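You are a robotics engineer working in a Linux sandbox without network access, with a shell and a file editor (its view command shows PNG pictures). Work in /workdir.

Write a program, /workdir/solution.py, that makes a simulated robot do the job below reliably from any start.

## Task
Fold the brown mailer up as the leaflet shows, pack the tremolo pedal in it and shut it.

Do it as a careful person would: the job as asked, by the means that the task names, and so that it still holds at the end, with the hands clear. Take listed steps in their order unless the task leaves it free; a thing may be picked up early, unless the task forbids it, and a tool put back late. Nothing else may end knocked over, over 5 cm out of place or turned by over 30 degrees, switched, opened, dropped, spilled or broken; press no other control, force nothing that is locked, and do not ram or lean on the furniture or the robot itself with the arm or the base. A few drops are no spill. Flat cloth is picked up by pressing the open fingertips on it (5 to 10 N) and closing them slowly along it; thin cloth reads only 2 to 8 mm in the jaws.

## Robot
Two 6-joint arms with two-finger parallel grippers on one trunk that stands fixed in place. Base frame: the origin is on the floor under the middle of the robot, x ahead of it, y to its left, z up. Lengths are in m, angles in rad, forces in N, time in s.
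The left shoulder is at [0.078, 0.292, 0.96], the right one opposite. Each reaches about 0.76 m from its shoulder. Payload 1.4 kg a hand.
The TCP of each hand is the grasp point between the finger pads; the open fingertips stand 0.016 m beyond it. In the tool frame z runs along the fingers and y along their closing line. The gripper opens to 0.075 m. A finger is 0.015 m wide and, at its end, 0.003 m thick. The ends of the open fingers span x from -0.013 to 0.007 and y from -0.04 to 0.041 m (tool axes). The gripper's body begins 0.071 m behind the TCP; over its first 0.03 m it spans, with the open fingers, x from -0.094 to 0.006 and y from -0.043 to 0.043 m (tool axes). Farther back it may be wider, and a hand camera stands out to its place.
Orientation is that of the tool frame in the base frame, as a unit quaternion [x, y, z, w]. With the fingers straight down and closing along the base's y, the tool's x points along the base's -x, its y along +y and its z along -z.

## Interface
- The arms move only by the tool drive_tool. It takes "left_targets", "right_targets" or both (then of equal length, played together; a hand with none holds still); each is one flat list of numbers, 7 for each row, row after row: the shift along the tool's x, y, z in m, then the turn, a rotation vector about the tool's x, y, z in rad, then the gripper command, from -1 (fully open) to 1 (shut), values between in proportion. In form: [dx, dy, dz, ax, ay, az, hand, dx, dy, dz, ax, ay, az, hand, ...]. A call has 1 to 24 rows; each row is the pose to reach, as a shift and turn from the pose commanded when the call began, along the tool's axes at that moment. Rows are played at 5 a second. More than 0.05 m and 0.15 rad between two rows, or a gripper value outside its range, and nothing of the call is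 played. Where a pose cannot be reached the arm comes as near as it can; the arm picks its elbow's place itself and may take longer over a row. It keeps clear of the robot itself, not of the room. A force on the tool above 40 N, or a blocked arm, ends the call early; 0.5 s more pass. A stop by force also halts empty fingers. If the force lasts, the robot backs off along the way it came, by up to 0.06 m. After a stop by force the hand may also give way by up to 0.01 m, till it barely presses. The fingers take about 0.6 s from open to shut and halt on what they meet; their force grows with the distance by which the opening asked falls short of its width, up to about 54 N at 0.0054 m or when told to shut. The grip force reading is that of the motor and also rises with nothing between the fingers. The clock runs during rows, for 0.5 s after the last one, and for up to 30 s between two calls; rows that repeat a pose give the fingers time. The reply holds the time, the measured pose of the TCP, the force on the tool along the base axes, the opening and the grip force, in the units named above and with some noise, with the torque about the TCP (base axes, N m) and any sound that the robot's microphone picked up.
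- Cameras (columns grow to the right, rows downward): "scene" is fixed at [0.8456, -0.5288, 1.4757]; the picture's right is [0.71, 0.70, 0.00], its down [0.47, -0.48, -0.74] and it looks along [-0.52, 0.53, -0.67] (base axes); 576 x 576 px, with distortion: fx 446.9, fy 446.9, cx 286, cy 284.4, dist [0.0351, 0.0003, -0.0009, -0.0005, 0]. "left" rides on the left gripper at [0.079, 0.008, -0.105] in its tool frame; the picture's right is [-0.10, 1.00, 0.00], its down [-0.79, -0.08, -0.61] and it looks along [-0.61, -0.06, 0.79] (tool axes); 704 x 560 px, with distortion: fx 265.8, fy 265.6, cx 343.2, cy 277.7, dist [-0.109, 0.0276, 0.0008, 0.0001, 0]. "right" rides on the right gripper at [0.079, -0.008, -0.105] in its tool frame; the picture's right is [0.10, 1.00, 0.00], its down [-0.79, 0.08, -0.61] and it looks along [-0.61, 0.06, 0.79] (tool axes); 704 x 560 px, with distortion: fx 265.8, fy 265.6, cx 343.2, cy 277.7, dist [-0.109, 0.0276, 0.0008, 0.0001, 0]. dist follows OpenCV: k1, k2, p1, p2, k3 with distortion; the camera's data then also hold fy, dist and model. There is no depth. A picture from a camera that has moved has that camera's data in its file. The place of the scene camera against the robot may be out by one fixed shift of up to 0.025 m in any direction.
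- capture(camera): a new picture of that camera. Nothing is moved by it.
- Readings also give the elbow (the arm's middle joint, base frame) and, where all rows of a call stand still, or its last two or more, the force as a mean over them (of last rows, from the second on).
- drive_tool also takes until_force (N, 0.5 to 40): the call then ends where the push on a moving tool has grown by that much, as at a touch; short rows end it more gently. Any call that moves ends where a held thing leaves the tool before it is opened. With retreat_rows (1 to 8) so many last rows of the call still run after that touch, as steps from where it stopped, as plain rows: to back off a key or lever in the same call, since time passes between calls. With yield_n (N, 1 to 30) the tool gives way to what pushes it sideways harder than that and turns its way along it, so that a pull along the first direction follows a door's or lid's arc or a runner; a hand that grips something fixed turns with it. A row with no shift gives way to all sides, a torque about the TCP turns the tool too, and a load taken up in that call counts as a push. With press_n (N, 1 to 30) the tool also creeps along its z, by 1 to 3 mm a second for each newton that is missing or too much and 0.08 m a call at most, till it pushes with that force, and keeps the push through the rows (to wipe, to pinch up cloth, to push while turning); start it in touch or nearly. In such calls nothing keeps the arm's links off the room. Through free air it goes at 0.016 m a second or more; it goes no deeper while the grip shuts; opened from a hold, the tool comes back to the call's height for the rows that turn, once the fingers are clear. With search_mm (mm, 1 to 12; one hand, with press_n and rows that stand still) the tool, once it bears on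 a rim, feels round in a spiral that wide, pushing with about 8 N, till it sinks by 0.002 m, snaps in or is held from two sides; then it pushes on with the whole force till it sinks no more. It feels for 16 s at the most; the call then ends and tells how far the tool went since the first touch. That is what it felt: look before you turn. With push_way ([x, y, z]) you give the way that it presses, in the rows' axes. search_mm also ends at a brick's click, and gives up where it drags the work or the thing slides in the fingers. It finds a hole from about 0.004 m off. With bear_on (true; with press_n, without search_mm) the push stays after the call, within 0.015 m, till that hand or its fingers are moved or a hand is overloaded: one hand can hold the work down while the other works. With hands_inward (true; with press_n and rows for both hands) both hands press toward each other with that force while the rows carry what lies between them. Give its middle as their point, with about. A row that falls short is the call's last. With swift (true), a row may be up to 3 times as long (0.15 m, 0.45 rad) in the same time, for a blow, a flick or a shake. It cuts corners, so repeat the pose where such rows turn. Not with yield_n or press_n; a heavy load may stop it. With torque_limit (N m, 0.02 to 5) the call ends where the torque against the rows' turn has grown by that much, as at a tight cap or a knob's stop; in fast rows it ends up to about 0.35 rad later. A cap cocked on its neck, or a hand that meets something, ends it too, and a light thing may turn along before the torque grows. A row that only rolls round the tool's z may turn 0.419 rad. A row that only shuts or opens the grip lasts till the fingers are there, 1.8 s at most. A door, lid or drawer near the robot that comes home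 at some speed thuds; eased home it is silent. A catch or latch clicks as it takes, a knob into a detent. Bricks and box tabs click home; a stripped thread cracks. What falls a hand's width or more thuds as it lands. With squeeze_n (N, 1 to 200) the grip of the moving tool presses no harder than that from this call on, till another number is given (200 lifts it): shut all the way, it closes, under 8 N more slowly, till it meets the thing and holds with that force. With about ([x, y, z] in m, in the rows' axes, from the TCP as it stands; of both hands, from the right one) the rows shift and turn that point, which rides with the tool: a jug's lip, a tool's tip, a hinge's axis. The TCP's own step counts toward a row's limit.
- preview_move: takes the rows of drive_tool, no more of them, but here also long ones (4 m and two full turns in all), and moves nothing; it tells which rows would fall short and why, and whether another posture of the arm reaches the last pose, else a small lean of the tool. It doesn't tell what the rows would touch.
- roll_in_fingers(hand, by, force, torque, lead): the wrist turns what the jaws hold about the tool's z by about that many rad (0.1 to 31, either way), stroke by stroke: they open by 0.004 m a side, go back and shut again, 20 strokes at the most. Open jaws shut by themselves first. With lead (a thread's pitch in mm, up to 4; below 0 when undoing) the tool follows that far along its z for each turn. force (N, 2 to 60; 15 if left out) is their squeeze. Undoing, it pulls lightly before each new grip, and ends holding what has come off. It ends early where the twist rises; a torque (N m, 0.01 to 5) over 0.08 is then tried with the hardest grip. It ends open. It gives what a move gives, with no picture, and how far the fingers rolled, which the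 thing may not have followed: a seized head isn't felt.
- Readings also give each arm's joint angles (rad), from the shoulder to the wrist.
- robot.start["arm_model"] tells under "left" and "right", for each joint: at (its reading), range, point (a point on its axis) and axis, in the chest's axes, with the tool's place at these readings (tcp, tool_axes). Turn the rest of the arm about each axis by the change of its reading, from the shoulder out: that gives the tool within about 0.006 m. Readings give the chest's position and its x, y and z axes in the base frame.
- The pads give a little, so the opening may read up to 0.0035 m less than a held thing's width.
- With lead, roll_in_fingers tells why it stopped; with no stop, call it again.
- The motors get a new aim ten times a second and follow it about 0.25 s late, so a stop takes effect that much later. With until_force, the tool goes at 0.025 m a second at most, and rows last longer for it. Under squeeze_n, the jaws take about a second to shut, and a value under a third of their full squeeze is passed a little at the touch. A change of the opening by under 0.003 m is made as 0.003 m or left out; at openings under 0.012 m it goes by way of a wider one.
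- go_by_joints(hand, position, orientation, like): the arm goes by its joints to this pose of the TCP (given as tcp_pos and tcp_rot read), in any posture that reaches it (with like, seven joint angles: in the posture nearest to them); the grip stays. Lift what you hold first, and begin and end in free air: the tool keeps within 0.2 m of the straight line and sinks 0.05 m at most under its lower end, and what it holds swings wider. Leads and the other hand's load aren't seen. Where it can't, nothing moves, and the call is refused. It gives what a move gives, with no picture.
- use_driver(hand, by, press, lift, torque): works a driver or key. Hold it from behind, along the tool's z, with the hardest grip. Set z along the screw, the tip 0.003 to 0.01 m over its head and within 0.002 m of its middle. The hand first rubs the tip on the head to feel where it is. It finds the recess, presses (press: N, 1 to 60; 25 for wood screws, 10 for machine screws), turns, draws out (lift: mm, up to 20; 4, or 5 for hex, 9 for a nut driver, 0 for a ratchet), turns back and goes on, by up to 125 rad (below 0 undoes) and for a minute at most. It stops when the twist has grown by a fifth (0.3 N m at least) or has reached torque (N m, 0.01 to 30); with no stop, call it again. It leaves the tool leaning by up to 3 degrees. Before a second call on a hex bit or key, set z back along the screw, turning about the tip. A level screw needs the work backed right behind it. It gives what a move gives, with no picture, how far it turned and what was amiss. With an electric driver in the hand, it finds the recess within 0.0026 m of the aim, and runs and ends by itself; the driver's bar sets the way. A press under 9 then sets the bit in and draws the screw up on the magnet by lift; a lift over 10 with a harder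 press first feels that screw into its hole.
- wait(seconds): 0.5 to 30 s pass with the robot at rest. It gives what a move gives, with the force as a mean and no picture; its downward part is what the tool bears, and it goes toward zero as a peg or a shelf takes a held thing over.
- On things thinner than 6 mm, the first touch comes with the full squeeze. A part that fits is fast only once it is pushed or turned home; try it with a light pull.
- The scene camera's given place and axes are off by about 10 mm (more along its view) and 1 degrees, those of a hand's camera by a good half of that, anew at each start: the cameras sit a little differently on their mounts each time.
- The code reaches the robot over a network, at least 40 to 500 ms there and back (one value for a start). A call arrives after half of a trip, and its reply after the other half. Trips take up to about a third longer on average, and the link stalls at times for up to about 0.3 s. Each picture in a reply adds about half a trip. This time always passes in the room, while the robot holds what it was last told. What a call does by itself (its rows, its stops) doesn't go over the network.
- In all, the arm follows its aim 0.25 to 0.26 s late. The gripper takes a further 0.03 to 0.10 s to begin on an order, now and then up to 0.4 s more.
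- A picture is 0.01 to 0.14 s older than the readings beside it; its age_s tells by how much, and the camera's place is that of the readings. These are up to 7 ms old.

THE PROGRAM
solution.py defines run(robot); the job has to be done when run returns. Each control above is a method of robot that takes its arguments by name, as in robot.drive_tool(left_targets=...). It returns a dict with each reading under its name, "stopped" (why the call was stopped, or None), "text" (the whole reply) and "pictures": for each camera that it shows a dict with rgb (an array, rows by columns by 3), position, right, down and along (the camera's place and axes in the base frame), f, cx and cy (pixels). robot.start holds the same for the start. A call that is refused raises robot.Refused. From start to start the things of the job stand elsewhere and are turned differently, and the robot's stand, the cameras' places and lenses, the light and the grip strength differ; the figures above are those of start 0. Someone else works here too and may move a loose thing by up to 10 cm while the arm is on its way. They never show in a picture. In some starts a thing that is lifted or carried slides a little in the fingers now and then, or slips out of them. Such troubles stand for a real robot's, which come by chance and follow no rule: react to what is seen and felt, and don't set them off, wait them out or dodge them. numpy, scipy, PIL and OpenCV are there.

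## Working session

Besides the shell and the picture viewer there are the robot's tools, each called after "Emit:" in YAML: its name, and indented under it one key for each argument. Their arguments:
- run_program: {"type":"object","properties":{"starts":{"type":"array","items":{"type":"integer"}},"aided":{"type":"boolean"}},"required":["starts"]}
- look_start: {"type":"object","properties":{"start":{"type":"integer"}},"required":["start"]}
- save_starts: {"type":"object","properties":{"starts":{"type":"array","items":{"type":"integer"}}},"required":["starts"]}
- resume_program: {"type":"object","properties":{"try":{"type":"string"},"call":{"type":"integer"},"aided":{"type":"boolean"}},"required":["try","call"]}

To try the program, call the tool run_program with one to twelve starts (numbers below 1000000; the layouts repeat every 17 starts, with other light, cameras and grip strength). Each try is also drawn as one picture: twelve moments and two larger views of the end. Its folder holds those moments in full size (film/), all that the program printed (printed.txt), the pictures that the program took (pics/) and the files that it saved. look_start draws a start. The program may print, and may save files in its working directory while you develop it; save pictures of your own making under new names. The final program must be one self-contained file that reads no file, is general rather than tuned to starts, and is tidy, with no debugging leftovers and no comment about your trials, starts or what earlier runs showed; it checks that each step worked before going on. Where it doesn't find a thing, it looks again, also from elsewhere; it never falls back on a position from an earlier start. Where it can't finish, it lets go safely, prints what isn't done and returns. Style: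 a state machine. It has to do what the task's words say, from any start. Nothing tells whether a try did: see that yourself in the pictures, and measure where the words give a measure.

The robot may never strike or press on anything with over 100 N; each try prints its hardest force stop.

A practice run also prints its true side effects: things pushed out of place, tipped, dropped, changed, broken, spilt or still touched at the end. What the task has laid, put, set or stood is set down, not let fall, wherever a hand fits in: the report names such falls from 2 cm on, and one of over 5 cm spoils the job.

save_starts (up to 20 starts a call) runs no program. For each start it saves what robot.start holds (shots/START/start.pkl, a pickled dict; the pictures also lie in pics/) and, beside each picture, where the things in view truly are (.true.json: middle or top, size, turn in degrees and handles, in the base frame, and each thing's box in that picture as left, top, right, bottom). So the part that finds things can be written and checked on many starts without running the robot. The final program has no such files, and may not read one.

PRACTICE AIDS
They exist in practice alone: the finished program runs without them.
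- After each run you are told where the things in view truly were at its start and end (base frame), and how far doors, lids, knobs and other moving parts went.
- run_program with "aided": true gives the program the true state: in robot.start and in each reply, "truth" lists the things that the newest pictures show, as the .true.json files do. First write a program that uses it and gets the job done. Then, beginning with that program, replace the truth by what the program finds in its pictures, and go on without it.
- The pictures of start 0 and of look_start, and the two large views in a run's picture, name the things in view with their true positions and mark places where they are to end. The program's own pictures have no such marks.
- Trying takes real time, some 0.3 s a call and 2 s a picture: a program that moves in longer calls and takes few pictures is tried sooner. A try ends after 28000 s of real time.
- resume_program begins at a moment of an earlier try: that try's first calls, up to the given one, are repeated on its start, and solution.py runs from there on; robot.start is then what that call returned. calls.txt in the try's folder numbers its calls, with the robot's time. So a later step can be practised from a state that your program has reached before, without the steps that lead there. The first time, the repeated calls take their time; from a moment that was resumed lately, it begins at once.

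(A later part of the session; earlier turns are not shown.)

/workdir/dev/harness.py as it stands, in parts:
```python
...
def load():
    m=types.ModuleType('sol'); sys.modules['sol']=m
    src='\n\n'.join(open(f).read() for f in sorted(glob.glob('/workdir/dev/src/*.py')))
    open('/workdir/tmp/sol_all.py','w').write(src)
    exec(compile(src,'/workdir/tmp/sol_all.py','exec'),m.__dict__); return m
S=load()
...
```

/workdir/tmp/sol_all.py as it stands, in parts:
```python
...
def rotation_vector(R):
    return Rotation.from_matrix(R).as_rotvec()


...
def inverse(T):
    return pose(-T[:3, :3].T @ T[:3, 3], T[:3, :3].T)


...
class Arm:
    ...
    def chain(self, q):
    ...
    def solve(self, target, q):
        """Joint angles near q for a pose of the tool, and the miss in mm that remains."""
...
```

```bash
cd /workdir; awk '/^[0-9]+ /{n=$1} n==83 || n==84' runs/080_start33/texts.txt | grep -vE "^(left|right)_|chest|allow" ; cat > /tmp/d1.py <<'E'
import sys; sys.path.insert(0,'/workdir/dev')
from harness import *
for d in sorted(glob.glob('/workdir/runs/080*')+glob.glob('/workdir/runs/079*')):
    arms,tr=pickle.load(open(d+'/trace.pkl','rb')); A={a.name:a for a in arms.values()}; o=[]
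    for t in tr:
        for n,rows in t['rows'].items():
            q=t['now'][n][0]; T=A[n].chain(q)[0]; D=S.inverse(T)@rows[-1][0]; dist=np.linalg.norm(D[:3,3])
            if dist>42:
                qc=A[n].solve(rows[-1][0],q)[0]
                o.append('%d%s:%s %.0f/%.0f/%.1f'%(t['call'],n[0],t['tag'][:7],dist,np.degrees(np.linalg.norm(S.rotation_vector(D[:3,:3]))),np.degrees(np.abs(qc-q).max())))
    print(d[14:],'  '.join(o[:9]))
E
python3 /tmp/d1.py
```

```text
83 time: 174.0
84 time: 177.4
079_start0 94r:press 121/26/21.0  105r:press 112/25/20.3  109r:raise_b 49/11/9.4  142l:press 45/9/6.6  147r:raise_f 49/11/9.0  198r:roll_si 52/10/5.8  215r:hold_fr 44/10/6.4  254l:roll_si 52/11/6.6  255l:roll_si 60/12/8.0
079_start11 
079_start3 127r:press 117/26/21.2  138r:press 107/25/20.5  142r:raise_b 46/10/9.3  181r:raise_f 46/10/9.2  248r:hold_fr 43/10/5.9
079_start6 104r:press 119/26/20.9  115r:press 112/25/20.8  119r:raise_b 50/11/9.1  141l:press 47/9/6.2  146r:raise_f 48/10/8.5  157l:hold_fr 43/10/6.8  213r:hold_fr 43/10/6.4  338r:close_l 46/11/7.7
080_start17 96r:press 119/26/20.7  107r:press 111/24/19.9  111r:raise_b 49/11/9.7  134l:press 44/9/6.2  139r:raise_f 50/11/9.1  227r:hold_fr 47/11/6.5  349l:hold_fr 46/13/10.9  362l:hold_fr 46/12/10.4
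080_start18 96r:press 118/26/21.5  107r:press 111/25/21.0  111r:raise_b 49/11/10.0  134l:press 46/10/7.5  139r:raise_f 48/10/8.6  189l:hold_fr 43/10/6.2  214r:roll_si 43/9/5.8  250r:hold_fr 44/10/6.5
080_start19 99r:press 120/26/22.2  110r:press 111/24/20.7  114r:raise_b 49/11/9.2  134r:recover 46/7/32.1
080_start21 
080_start22 78r:press 122/27/21.5
080_start23 80r:press 120/26/20.2  91r:press 112/25/20.1  95r:raise_b 49/11/8.3  117l:press 46/10/7.3  122r:raise_f 48/10/8.0  149l:hold_fr 43/10/6.2  175r:roll_si 53/10/6.2  211r:hold_fr 46/10/6.0  232l:roll_si 52/10/6.6
080_start25 69r:press 117/25/20.5  80r:press 111/24/19.3  84r:raise_b 48/10/8.8  106l:press 43/9/6.3  111r:raise_f 49/10/7.9  163r:roll_si 43/8/3.6  186r:roll_si 50/11/8.3
080_start27 36r:slide_b 43/10/7.9  43r:slide_b 46/10/8.8  120r:press 119/27/21.3  131r:press 111/26/20.9  135r:raise_b 50/12/10.0
080_start28 76r:press 120/26/20.5  87r:press 110/25/21.0  91r:raise_b 48/11/8.6  114l:press 44/9/5.9  119r:raise_f 50/11/9.3  194r:roll_si 43/9/5.6  195r:roll_si 55/11/7.3  231r:hold_fr 44/10/6.0  353l:hold_fr 50/13/9.4
080_start29 45l:slide_b 45/1/10.9  46l:slide_b 47/1/11.5  54r:slide_b 47/10/8.6
080_start31 22r:slide_b 42/9/7.6  99r:press 119/26/20.7  110r:press 110/25/20.2  114r:raise_b 48/11/9.8  137l:press 43/9/6.7
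080_start33 83r:press 122/27/22.0  89r:let_go 78/26/34.6  93r:recover 55/27/46.9  94r:rest 45/28/29.2  99r:press 142/31/24.8  105r:let_go 78/27/35.0  109r:recover 53/27/46.7  110r:rest 43/28/29.2
```

```bash
cd /workdir; show(){ echo "### $1"; awk "/$2/{p=1} p" runs/080_start$1/log.txt | cut -c1-${W:-150} | head -${3:-20}; }; show 17 "== left ears" 5; show 17 "== tuck" 16; show 28 "== tuck" 16;  show 18 "== front wall" 36; show 23 "== left side up" 14; show 25 "== right side up" 30
```

```text
### 17
== left ears call 226 t=599 wall=1742 ri97 rfe89 rt83 ro90 rbe89 F90 lfe95 lbe97 B88 lw-4
227 hold_front: g54 R[-52,37,33] F[-1,3,24] w3 lbe97
228 get_under: L[-12,-207,7] F[-2,0,0] w40 
   !! stopped in row 4 (left hand): the force on the tool passed its limit at 40 N (the readings are from after the stop); the commanded pose is now t
!!!! HITCH left side up a move was stopped: stopped in row 4 (left hand): the force on the tool passed its limit at 40 N (the readings are from after 
### 17
== tuck call 323 t=844 wall=2562 ri97 rfe89 rt82 ro90 rbe89 F90 lo90 lt84 lfe89 li96 lbe89 B90 rw90 lw90 T38
324 fold_tuck: R[31,-22,186] F[-1,1,1] w19 T43
325 fold_tuck: R[43,-27,111] F[-3,-1,3] w36 L6 T136
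326 release_fr: L[-47,33,40] F[1,1,0] w22 box[2,0,-1,0,0] 
327 let_go: L[-47,80,97] F[1,-1,0] w22 box[2,0,-1,0,0] 
328 brace_fron: L[-65,16,48] F[0,1,0] w0 box[2,0,-1,0,0] 
329 brace_fron: L[-48,16,37] F[-2,0,1] w0 box[4,0,-2,0,0] B91
   !! stopped in row 7 (right hand): the held thing left the tool; the commanded pose is now the measured one
331 close_lid: g4 R[7,-26,103] F[4,1,2] w31 box[2,-2,-5,3,3] L36 T140
332 close_lid: g4 R[-9,-27,87] F[1,-1,3] w32 box[-2,-4,-12,0,0] L57 T134
333 close_lid: R[-14,-26,59] F[1,0,8] w45 box[-2,-4,-12,0,0] L92 T88
334 close_lid: R[-14,-24,61] F[2,-2,4] w45 box[-2,-4,-12,0,0] 
335 close_lid: R[-32,-61,121] F[0,0,0] w60 box[1,-4,-12,0,0] L86 T94
336 close_lid: L[-61,111,94] F[0,-1,-1] w0 box[1,-4,-12,0,0] L80 T98
337 rest: R[-4,-174,115] F[-1,0,0] w60 L[0,176,115] F[-1,0,0] w0 box[1,-4,-12,0,0] 
   look#30 306 0.87 err [-0.2, -0.1, 0.2] L82/80 T102/98 1.0s
### 28
== tuck call 328 t=783 wall=2387 lbe89 lw90 lo90 lt80 li99 B89 T40 lfe89 F90 rw90 rbe89 ri90 rt89 ro90 rfe89
329 fold_tuck: R[31,-22,192] F[0,1,2] w20 
330 fold_tuck: R[46,-25,119] F[-1,0,2] w36 L4 T132
331 release_fr: L[-47,33,43] F[-1,1,0] w22 
332 let_go: L[-45,80,100] F[-1,-1,-1] w22 
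333 brace_fron: L[-64,15,46] F[0,0,1] w0 
334 brace_fron: L[-48,14,37] F[-1,0,2] w0 box[3,-1,-1,0,0] 
335 close_lid: g4 R[11,-22,105] F[4,1,2] w31 box[2,-1,-1,0,1] L38
336 close_lid: g5 R[-6,-22,88] F[2,-1,1] w31 box[1,-2,-3,0,0] L60 T126
337 close_lid: R[-9,-25,60] F[0,-1,7] w43 box[2,-2,-3,0,0] B91 L92 T88
338 close_lid: R[-12,-22,62] F[3,1,2] w44 box[2,-2,-3,0,0] 
339 close_lid: R[-29,-57,121] F[0,1,-1] w60 box[6,-1,-3,0,0] 
340 close_lid: L[-60,111,93] F[-1,-1,-2] w0 box[6,-1,-3,0,0] 
341 rest: R[-1,-173,116] F[-2,-1,0] w60 L[2,174,116] F[-2,0,0] w0 box[6,-1,-3,0,0] 
   look#29 430 0.92 err [0.4, -1.9, 0.4] lt85/80 li95/99 L85/91 T90/88 ri95/91 rt85/89 1.8s
!!!! HITCH lid the lid did not stay shut
### 18
== front wall call 147 t=378 wall=894 lbe-11 lw22 B74 lfe-18 rfe-18 F88 rbe-11
148 hold_front: L[-48,83,111] F[1,0,1] w44 
149 hold_front: L[-47,32,36] F[0,0,1] w44 
150 hold_front: g51 L[-47,34,33] F[0,0,16] w3 box[2,0,0,0,1] 
   look#10 362 0.96 err [0.0, 0.6, 0.4]  1.1s
153 fold_ear: R[-76,-138,60] F[0,0,0] w0 
154 fold_ear: R[-19,-76,17] F[-1,-2,1] w0 rfe118
155 fold_ear: R[0,-150,58] F[0,0,0] w0 rfe60
156 fold_ear: R[77,-138,31] F[-3,0,0] w0 
157 fold_ear: R[13,-74,17] F[0,-1,0] w0 B85 rbe104
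158 fold_ear: R[0,-148,59] F[2,1,-1] w0 rbe53
159 set_ears: R[-1,-138,38] F[1,-1,-1] w44 
161 set_ears: R[5,-65,12] F[2,-7,6] w74 B62 rfe163 rbe164
162 set_ears: R[-1,-170,87] F[0,1,-1] w40 B67 rfe94 rbe94
   look#11 261 0.95 err [0.7, -0.1, -0.0] B68/67 rfe20/94 rbe20/94 1.9s
!!!! HITCH right ears an ear did not stay in
165 recover: R[0,-174,113] F[0,0,-1] w40 
166 recover: L[-50,-175,114] F[1,0,-1] w22 
167 rest: L[1,-173,116] F[-1,0,0] w22 R[0,174,115] F[-3,0,0] w40 
   look#12 457 0.96 err [-0.5, 0.9, 0.2] rfe20/94 rbe20/94 1.3s
== recovered call 170 t=443 wall=1103 lbe-11 lw22 B67 lfe-18 rfe94 F90 rbe94
171 hold_front: L[-46,86,110] F[0,0,1] w44 
172 hold_front: L[-46,32,36] F[0,1,1] w44 
173 hold_front: g51 L[-47,35,32] F[0,-1,17] w3 box[2,-1,0,0,1] 
   look#13 263 0.97 err [0.2, 0.8, 0.3] rfe20/94 rbe20/94 1.3s
176 fold_ear: R[-75,-136,59] F[1,0,0] w0 
177 fold_ear: R[-15,-73,19] F[-2,-1,-1] w0 rfe118
178 fold_ear: R[0,-150,58] F[-1,0,0] w0 rfe94
179 fold_ear: R[81,-139,31] F[-2,-1,1] w0 
180 fold_ear: R[13,-73,17] F[-1,-1,1] w0 rbe103
181 fold_ear: R[2,-149,59] F[1,-1,-1] w0 rbe94
182 set_ears: R[-1,-138,39] F[-1,-1,0] w44 
184 set_ears: R[5,-62,14] F[2,-5,4] w74 rfe163 rbe170
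185 set_ears: R[0,-169,87] F[-1,-1,0] w40 rfe97 rbe100
   look#14 253 0.94 err [1.6, -0.4, -0.0] B67/67 rfe90/97 rbe90/100 1.8s
== right ears call 188 t=498 wall=1291 lbe-11 lw22 B67 lfe-18 rfe97 F90 rbe100
### 23
== left side up call 223 t=513 wall=1660 lfe93 lo28 F91 lt43 li10 lbe95 rfe89 B89 ro90 lw-4 rbe89 ri91 rt89
224 hold_front: g60 R[-48,34,35] F[-1,1,18] w3 
226 roll_side: L[-3,-148,34] F[0,0,-1] w0 lo40
228 roll_side: L[0,-50,23] F[0,-1,3] w34 lo90 lt99 li50
229 roll_side: g52 L[2,-80,20] F[0,-1,8] w9 lfe90 lt68 li112 lbe90
230 roll_side: g50 L[0,-79,17] F[-2,-2,22] w9 
231 roll_side: g50 L[-4,-81,11] F[-6,-3,28] w9 
232 roll_side: g51 L[-7,-82,8] F[-6,-2,36] w9 
   !! stopped in row 2 (left hand): the force on the tool passed its limit at 41 N (the readings are from after the stop); the commanded pose is now t
!!!! HITCH left side locked a move was stopped: stopped in row 2 (left hand): the force on the tool passed its limit at 41 N (the readings are from af
234 recover: L[-35,-176,106] F[1,0,0] w22 box[-3,4,1,0,1] lo52 lt54 li64
235 recover: R[-47,-177,113] F[1,0,0] w22 box[-3,4,1,0,0] 
236 rest: R[-2,-175,115] F[-2,-1,-1] w22 L[-5,177,106] F[1,-1,0] w22 box[-3,4,1,0,0] 
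   look#17 350 0.70 err [0.5, 0.8, -0.3] lo29/52 lt32/53 li20/64 ri95/91 rt85/89 2.3s
### 25
== right side up call 150 t=354 wall=983 rfe93 ro29 rt42 ri10 F90 lbe-14 rbe93 lfe-19 lw20 B69
151 hold_front: g60 L[-49,37,34] F[-1,-1,16] w3 
152 square_bac: R[143,-53,154] F[2,0,0] w0 
153 square_bac: R[42,-51,164] F[3,0,0] w0 B93
154 square_bac: R[-2,-211,110] F[1,0,0] w0 B89
   look#9 369 0.92 err [-0.4, -0.6, 0.4] rfe89/93 rt36/42 ri16/10 rbe90/93 B88/89 1.5s
158 roll_side: R[-2,-148,35] F[0,0,-1] w0 ro42
160 roll_side: R[1,-50,27] F[1,0,3] w34 ro89 rt98 ri47
161 roll_side: g25 R[2,-80,24] F[-2,0,11] w9 rfe90 rt69 ri111 rbe90
162 roll_side: g26 R[0,-81,21] F[-5,-2,24] w9 
163 roll_side: g26 R[-5,-84,13] F[-6,-3,31] w9 rt74 ri106
   !! heard: click | stopped in row 3 (right hand): the force on the tool passed its limit at 40 N (the readings are from after the stop); the command
!!!! HITCH right side locked a move was stopped: stopped in row 3 (right hand): the force on the tool passed its limit at 40 N (the readings are from 
165 recover: L[-49,-177,111] F[-1,0,0] w21 box[2,1,1,0,0] rt94 ri86
166 recover: R[-35,-177,106] F[1,2,-1] w22 box[0,-3,1,0,0] 
167 rest: R[-5,-179,105] F[-2,-1,0] w22 L[-2,177,114] F[-1,0,-1] w21 box[0,-3,1,0,0] 
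   look#10 487 0.71 err [-1.1, -1.0, 0.4] ro29/90 rt36/93 ri16/87 4.1s
== recovered call 171 t=409 wall=1159 rfe89 ro90 rt93 ri87 F90 lbe-14 rbe89 lfe-19 lw20 B88
== right side up call 172 t=410 wall=1160 rfe89 ro90 rt93 ri87 F90 lbe-14 rbe89 lfe-19 lw20 B88
173 hold_front: L[-48,89,107] F[0,1,0] w44 
174 hold_front: L[-50,37,33] F[-1,0,1] w44 
175 hold_front: g60 L[-51,41,30] F[0,1,16] w2 box[-2,1,1,0,0] 
   look#11 202 0.61 err [0.1, -4.1, -0.1] ro29/90 rt36/93 ri16/87 2.9s
179 roll_side: R[-11,-152,24] F[0,0,-2] w0 box[0,4,0,0,1] 
181 roll_side: R[-11,-54,11] F[0,-1,1] w34 box[0,4,0,0,1] 
182 roll_side: g10 R[-7,-78,8] F[2,3,0] w9 box[0,4,0,0,1] 
183 roll_side: g10 R[-9,-78,4] F[0,0,14] w9 box[0,4,0,0,0] 
184 roll_side: g34 R[-14,-80,-1] F[0,1,26] w9 box[0,4,0,0,0] 
185 roll_side: g35 R[-17,-81,-5] F[4,2,27] w9 box[0,4,0,0,1] 
186 roll_side: g34 R[-18,-80,-7] F[2,1,35] w9 box[0,4,0,0,0] 
```

```bash
cd /workdir; ls; wc -l dev/src/*.py dev/*.py; cat dev/src/a_base.py
```

```text
dev
pics
runs
shots
solution.py
start0
tmp
   397 dev/src/a_base.py
   226 dev/src/b_sight.py
   145 dev/src/b_teyes.py
   120 dev/src/c_handling.py
   317 dev/src/d_folding.py
   191 dev/src/e_job.py
    18 dev/body.py
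    15 dev/body2.py
    92 dev/clear.py
    85 dev/exp.py
    26 dev/fing.py
    50 dev/fit0.py
    44 dev/fit1.py
    37 dev/fit2.py
    36 dev/geo.py
   145 dev/harness.py
    11 dev/head.py
    70 dev/lib0.py
    11 dev/model.py
    15 dev/mont.py
    22 dev/poses.py
    45 dev/scan.py
    15 dev/top.py
    15 dev/top2.py
    31 dev/util.py
  2179 total
import re
from collections import Counter
from contextlib import suppress
from dataclasses import dataclass
from itertools import product

import cv2
import numpy as np
from scipy.ndimage import map_coordinates
from scipy.optimize import least_squares
from scipy.spatial.transform import Rotation

LEFT, RIGHT = 1, -1
NAME = {LEFT: "left", RIGHT: "right"}
TABLE_Z = 740.0


class Failed(Exception):
    """The job cannot be finished."""


class Hitch(Exception):
    """A step did not work, and may be tried again."""


# ---------------------------------------------------------------- poses

def rotation(vector):
    return cv2.Rodrigues(np.asarray(vector, float))[0]


def rotation_vector(R):
    return Rotation.from_matrix(R).as_rotvec()


def rx(degrees):
    return rotation([np.radians(degrees), 0, 0])


def ry(degrees):
    return rotation([0, np.radians(degrees), 0])


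def rz(degrees):
    return rotation([0, 0, np.radians(degrees)])


def pose(p=(0, 0, 0), R=np.eye(3)):
    T = np.eye(4)
    T[:3, :3], T[:3, 3] = R, p
    return T


def inverse(T):
    return pose(-T[:3, :3].T @ T[:3, 3], T[:3, :3].T)


def apply(T, points):
    return np.asarray(points, float) @ T[:3, :3].T + T[:3, 3]


def flat_pose(x, y, degrees):
    """A frame that lies on the table."""
    return pose([x, y, TABLE_Z], rz(degrees))


def heading(T):
    return np.degrees(np.arctan2(T[1, 0], T[0, 0]))


def nearest_rotation(R):
    u, _, vt = np.linalg.svd(R)
    return u @ vt


# ---------------------------------------------------------------- the mailer

CARD = 2.7
WALL_U, WALL_END, LID_END, TUCK_END = 46.4, 104.5, 194.0, 246.0
EAR_V, EAR_END, WING_V = 80.0, 123.0, 72.2
OUTER_V, TOP_V, INNER_V, SIDE_END = 83.3, 141.4, 148.0, 204.7
HEIGHT = WALL_END - WALL_U


@dataclass
class Panel:
    parent: object      # key of the panel that it hangs on
    hinge: tuple        # a point of its crease, in the flat blank
    axis: tuple         # the axis about which it folds
    outline: np.ndarray


def make_panels():
    def whole(half):
        half = np.array(half, float)
        return np.vstack([half, half[::-1] * [1, -1]])

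    notch = [(-WALL_END, 10.5), (-100.5, 9.7), (-97.1, 7.4), (-94.8, 4), (-94, 1)]
    tuck = [(TUCK_END, 48), (244.6, 55.5), (240.4, 62), (234.2, 66), (227, 67.5), (LID_END, 67.5)]
    ear = np.array([(50, EAR_V), (50, 120), (53, EAR_END), (86.3, EAR_END), (101.3, 98), (102, EAR_V)])
    wing = np.array([(107, WING_V), (110, 87), (117.6, 100), (130, 112), (145, 121.3), (169.2, 121.3),
                     (187.2, WING_V)])
    outer = np.array([(47.7, OUTER_V), (47.7, TOP_V), (-47.7, TOP_V), (-47.7, OUTER_V)])
    top = np.array([(43.5, TOP_V), (43.5, INNER_V), (-43.5, INNER_V), (-43.5, TOP_V)])
    inner = np.array([(43.5, INNER_V), (41, SIDE_END), (9, SIDE_END), (9, 207), (-9, 207), (-9, SIDE_END),
                      (-41, SIDE_END), (-43.5, INNER_V)])
    panels = {
        "base": Panel(None, (0, 0), (0, 0), whole([(WALL_U, OUTER_V), (-WALL_U, OUTER_V)])),
        "front": Panel("base", (-WALL_U, 0), (0, 1), whole([(-WALL_U, EAR_V), (-WALL_END, EAR_V)] + notch)),
        "back": Panel("base", (WALL_U, 0), (0, -1), whole([(WALL_END, EAR_V), (WALL_U, EAR_V)])),
        "lid": Panel("back", (WALL_END, 0), (0, -1), whole([(LID_END, WING_V), (WALL_END, WING_V)])),
        "tuck": Panel("lid", (LID_END, 0), (0, -1), whole(tuck)),
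    }
    for s in (LEFT, RIGHT):
        panels["front ear", s] = Panel("front", (0, s * EAR_V), (s, 0), ear * [-1, s])
        panels["back ear", s] = Panel("back", (0, s * EAR_V), (s, 0), ear * [1, s])
        panels["wing", s] = Panel("lid", (0, s * WING_V), (s, 0), wing * [1, s])
        panels["outer", s] = Panel("base", (0, s * OUTER_V), (s, 0), outer * [1, s])
        panels["top", s] = Panel(("outer", s), (0, s * TOP_V), (s, 0), top * [1, s])
        panels["inner", s] = Panel(("top", s), (0, s * INNER_V), (s, 0), inner * [1, s])
    return panels


PANELS = make_panels()
CREASES = [key for key, panel in PANELS.items() if panel.parent]


def panel_poses(angles):
    """For each panel, the motion that takes it from the flat blank to where these crease angles put it."""
    poses = {"base": np.eye(4)}
    for key, panel in PANELS.items():
        if panel.parent:
            R = rotation(np.radians(angles.get(key, 0.0)) * np.array([*panel.axis, 0]))
            hinge = np.array([*panel.hinge, CARD / 2])
            poses[key] = poses[panel.parent] @ pose(hinge - R @ hinge, R)
    return poses


# ---------------------------------------------------------------- the arms

TIP = pose([1, 0, 16])      # midway between the fingertips, in the tool frame
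OPEN = 75.0
COMPLIANCE = 1e-3 / np.array([240, 300, 250, 15, 13.5, 10])      # of the joints, rad per N mm
LINK_MASS = (1.47, 0.98, 0.47, 0.4, 0.7)
MOVING_JOINTS = [0, 1, 3, 4, 5, 6]
FINGER = ([(7, 3, 16), (-6, 3, 16), (-40, 11, -20), (10, 11, -20)],
          [(-40, 11, -20), (10, 11, -20), (15, 23, -55), (-90, 23, -55), (-90, 20, -46)])      # x, thickness, z


@dataclass
class Row:
    commanded: np.ndarray   # the pose that the arm is told
    goal: np.ndarray        # the pose that the fingertips are to take by it
    width: float
    force: np.ndarray       # what they are to exert
    contact: np.ndarray     # and where, in their own frame


class Arm:
    """Kinematics of one arm, with the corrections that take its readings to where it truly is."""

    def __init__(self, start, side):
        self.name = NAME[side]
        model = start["arm_model"][self.name]
        chest = pose(np.array(start["chest position"]) * 1000, nearest_rotation(np.array(start["chest axes"]).T))
        self.home = np.array(model["at"])[MOVING_JOINTS]
        self.limits = np.array(model["range"])[MOVING_JOINTS]
        self.points = apply(chest, np.array(model["point"])[MOVING_JOINTS] * 1000)
        axes = np.array(model["axis"])[MOVING_JOINTS] @ chest[:3, :3].T
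        self.axes = axes / np.linalg.norm(axes, axis=1)[:, None]
        self.tool = chest @ pose(np.array(model["tcp"]) * 1000, nearest_rotation(np.array(model["tool_axes"]).T))
        self.offset, self.sag = np.zeros(6), np.zeros(6)
        self.stand = np.eye(4)
        self.read(start)
        self.mount = inverse(self.reading) @ camera_place(start["pictures"][self.name])
        self.stay(OPEN)

    def read(self, reply):
        self.reading = pose(np.array(reply[self.name + "_tcp_pos"]) * 1000,
                            Rotation.from_quat(reply[self.name + "_tcp_rot"]).as_matrix())
        self.q = self.solve(self.reading, np.array(reply[self.name + "_joint angles"])[MOVING_JOINTS])[0]
        self.felt = np.array(reply[self.name + "_wrist_force"])
        self.opening = reply[self.name + "_width"] * 1000

    def stay(self, width=None):
        """Take the measured pose as the commanded one."""
        self.commanded = self.reading
        self.row = Row(self.reading, self.tip(), self.row.width if width is None else width, np.zeros(3), np.zeros(3))

    def chain(self, q):
        T, points, axes = np.eye(4), [], []
        for point, axis, angle in zip(self.points, self.axes, q - self.home):
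            points.append(apply(T, point))
            axes.append(T[:3, :3] @ axis)
            R = rotation(axis * angle)
            T = T @ pose(point - R @ point, R)
        return T @ self.tool, np.array(points), np.array(axes)

    def solve(self, target, q):
        """Joint angles near q for a pose of the tool, and the miss in mm that remains."""
        q = np.array(q, float)
        for _ in range(40):
            T, points, axes = self.chain(q)
            miss = np.r_[target[:3, 3] - T[:3, 3], 200 * rotation_vector(target[:3, :3] @ T[:3, :3].T)]
            if np.abs(miss).max() < 0.01:
                break
            J = np.vstack([np.cross(axes, T[:3, 3] - points).T, 200 * axes.T])
            step = np.linalg.solve(J.T @ J + 10 * np.eye(6), J.T @ miss)
            q += step * min(1, 0.4 / np.abs(step).max())
        return q, np.linalg.norm(miss)

    def weight_torques(self, q):
        T, points, axes = self.chain(q)
        centres = [*((points[1:4] + points[2:5]) / 2), points[5], apply(T, [-40, 0, -110])]
        torques = np.zeros(6)
        for link, (centre, mass) in enumerate(zip(centres, LINK_MASS), 2):
            torques[:link] += np.sum(np.cross(centre - points[:link], [0, 0, -9.81e-3 * mass]) * axes[:link], 1)
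        return torques

    def true_tool(self, q, torques=None):
        torques = self.weight_torques(q) if torques is None else torques
        return self.stand @ self.chain(q + self.offset + self.sag * torques)[0]

    def tip(self):
        return self.true_tool(self.q) @ TIP

    def lag(self):
        """How far the fingertips are from where they should be."""
        return np.linalg.norm(self.tip()[:3, 3] - self.row.goal[:3, 3])

    def joints_for(self, tip, q, force=np.zeros(3), contact=np.zeros(3)):
        """The joint angles to ask for so that the fingertips are at tip and push with force at contact."""
        q, miss = self.solve(inverse(self.stand) @ tip @ inverse(TIP), q)
        T, points, axes = self.chain(q)
        strain = COMPLIANCE * (np.cross(axes, apply(T @ TIP, contact) - points) @ force)
        return q - self.offset - self.sag * self.weight_torques(q) + strain, miss

    def parts(self):
        """Points round each convex part of the arm."""
        T = self.true_tool(self.q)
        parts = [[(x, y, z) for x in (-94, 12) for y in (-63, 63) for z in (-55, -85)]]
        for sign in (-1, 1):
            parts += [[(x, sign * (self.opening / 2 + y * thickness), z) for x, thickness, z in piece for y in (0, 1)]
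                      for piece in FINGER]
        parts = [apply(T, part) for part in parts]
        _, points, axes = self.chain(self.q + self.offset)
        centres = [apply(T, [-44, 0, -100])]
        for point, axis in zip(points[4:0:-1], axes[4:0:-1]):
            centres.append(point + axis * ((centres[-1] - point) @ axis))
        rods = [(a, b, 38) for a, b in zip(centres, centres[1:])]
        rods += [(centres[1] - 70 * axes[4], centres[1] + 70 * axes[4], 28), (*apply(T, [(0, 0, -130), (90, 0, -118)]), 14)]
        cube = np.array([(x, y, z) for x in (-1, 1) for y in (-1, 1) for z in (-1, 1)])
        return parts + [np.r_[a + size * cube, b + size * cube] for a, b, size in rods]

    def room_at(self, tip):
        """How far the tightest joint is from its end with the fingertips at that pose, in degrees."""
        q, miss = self.joints_for(tip, self.home)
        return np.degrees(np.minimum(q - self.limits[:, 0], self.limits[:, 1] - q).min()) - miss


def tilt(out=0, back=0, yaw=0, turn=0):
    """A hand's orientation: fingers down, turned by yaw, leant toward +u (back), then toward -v (out), turned again."""
    return rz(turn) @ rx(out) @ ry(back) @ rz(yaw) @ np.diag([-1.0, 1, -1])


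@dataclass
class Way:
    """A waypoint in the mailer's frame. What is left out stays as it is."""
    p: object = None        # where the working point of the fingers goes
    R: object = None
    width: float = None
    force: object = None    # what the fingers are to exert there
    finger: int = 0         # the working point is on the tip of this finger (along the tool's y), 0: between them
    x: float = 0.0          # and this far along the tip


class Body:
    """Moves the hands in the mailer's frame. Moves are written for its right side and mirrored for the left."""

    def __init__(self, robot):
        self.robot = robot
        self.arms = {side: Arm(robot.start, side) for side in (LEFT, RIGHT)}
        self.box = np.eye(4)
        self.side = RIGHT
        self.clicked = False

    @property
    def work(self):
        return self.arms[self.side]

    @property
    def hold(self):
        return self.arms[-self.side]

    def mirrored(self, T):
        flip = np.diag([1.0, -self.side, 1, 1])
        return flip @ T @ flip

    def to_world(self, T):
        return self.box @ self.mirrored(T)

    def to_box(self, T):
        return self.mirrored(inverse(self.box) @ T)

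    def box_vector(self, vector):
        return self.box[:3, :3].T @ vector * [1, -self.side, 1]

    def where(self, arm, finger=0, x=0.0):
        return apply(self.to_box(arm.tip()), [x, finger * arm.row.width / 2, 0])

    def call(self, name, **arguments):
        reply = getattr(self.robot, name)(**arguments)
        for arm in self.arms.values():
            if arm.name + "_tcp_pos" in reply:
                arm.read(reply)
        return reply

    def plan(self, arm, ways, step, turn):
        """The rows that take an arm through the waypoints."""
        rows, q, last = [], arm.q, arm.row
        mirror = np.array([1, -self.side, 1])
        for way in ways:
            T, force = self.to_box(last.goal), self.box_vector(last.force)
            R, width, push = (new if new is not None else old for new, old in
                              ((way.R, T[:3, :3]), (way.width, last.width), (way.force, force)))
            start = apply(T, [way.x, way.finger * last.width / 2, 0])
            shift = np.zeros(3) if way.p is None else np.array(way.p, float) - start
            spin = rotation_vector(T[:3, :3].T @ R)
            contact = last.contact if way.p is None else np.array([way.x, way.finger * width / 2, 0]) * mirror
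            count = int(np.ceil(max(np.linalg.norm(shift) / step, np.degrees(np.linalg.norm(spin)) / turn,
                                    np.linalg.norm(push - force) / 3,
                                    np.linalg.norm(contact - last.contact) * np.linalg.norm(force) / 250,
                                    abs(width - last.width) / (8 if way.finger else 25), 0.5)))
            for t in np.arange(1, count + 1) / count:
                opening = last.width + t * (width - last.width)
                R_t = T[:3, :3] @ rotation(t * spin)
                goal = self.to_world(pose(start + t * shift - R_t @ [way.x, way.finger * opening / 2, 0], R_t))
                row = Row(None, goal, opening, self.box[:3, :3] @ ((force + t * (push - force)) * mirror),
                          last.contact + t * (contact - last.contact))
                q, _ = arm.joints_for(goal, q, row.force, row.contact)
                row.commanded = arm.chain(q)[0]
                rows.append(row)
            last = rows[-1]
        return rows

    def move(self, work=(), hold=(), step=25.0, turn=7.0, settle=0, **options):
        """Play waypoints for either hand or both."""
        plans = {arm: self.plan(arm, ways, step, turn) for arm, ways in ((self.work, work), (self.hold, hold)) if ways}
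        steps = [{arm: rows[min(k, len(rows) - 1)] for arm, rows in plans.items()}
                 for k in range(max(map(len, plans.values())) + settle)]
        while steps:
            targets, done = first_call(steps)
            reply = self.call("drive_tool", **options,
                              **{arm.name + "_targets": numbers(arm, rows) for arm, rows in targets.items()})
            self.clicked |= "click" in reply["text"]
            if reply["stopped"] and "left the tool" in reply["text"]:
                steps = steps[done[int(re.search(r"in row (\d+)", reply["text"])[1]) - 1] - 1:]
                for arm in self.arms.values():
                    arm.commanded = arm.reading
                steps = [{**{arm: arm.row for arm in self.arms.values()}, **step} for step in steps]
            elif reply["stopped"]:
                for arm in self.arms.values():
                    arm.stay()
                raise Hitch("a move was stopped: " + reply["stopped"])
            else:
                for arm, row in steps[done[-1] - 1].items():
                    arm.row, arm.commanded = row, row.commanded
                steps = steps[done[-1]:]
                if "out of reach" in reply["text"]:
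                    raise Hitch("a pose was out of reach")


def first_call(steps):
    """As many of the steps as fit into one call, cut into short enough rows; and the step that each row is of."""
    last = {arm: arm.commanded for arm in steps[0]}
    rows, done = {arm: [] for arm in last}, []
    for number, step in enumerate(steps, 1):
        changes = {arm: inverse(last[arm]) @ row.commanded for arm, row in step.items()}
        count = 1 + int(max(max(np.linalg.norm(T[:3, 3]) / 45, np.linalg.norm(rotation_vector(T[:3, :3])) / 0.14)
                            for T in changes.values()))
        if len(done) + count > 24:
            break
        for arm, T in changes.items():
            rows[arm] += [(last[arm] @ pose(t * T[:3, 3], rotation(t * rotation_vector(T[:3, :3]))), step[arm].width)
                          for t in np.arange(1, count + 1) / count]
            last[arm] = step[arm].commanded
        done += [number] * count
    if not done:
        raise Hitch("a pose lies too far from the one before it")
    return rows, done


def numbers(arm, rows):
    """Poses and openings in the form that drive_tool takes."""
    changes = [(inverse(arm.commanded) @ T, width) for T, width in rows]
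    return [float(n) for T, width in changes
            for n in (*T[:3, 3] / 1000, *rotation_vector(T[:3, :3]), 1 - 2 * width / OPEN)]
```

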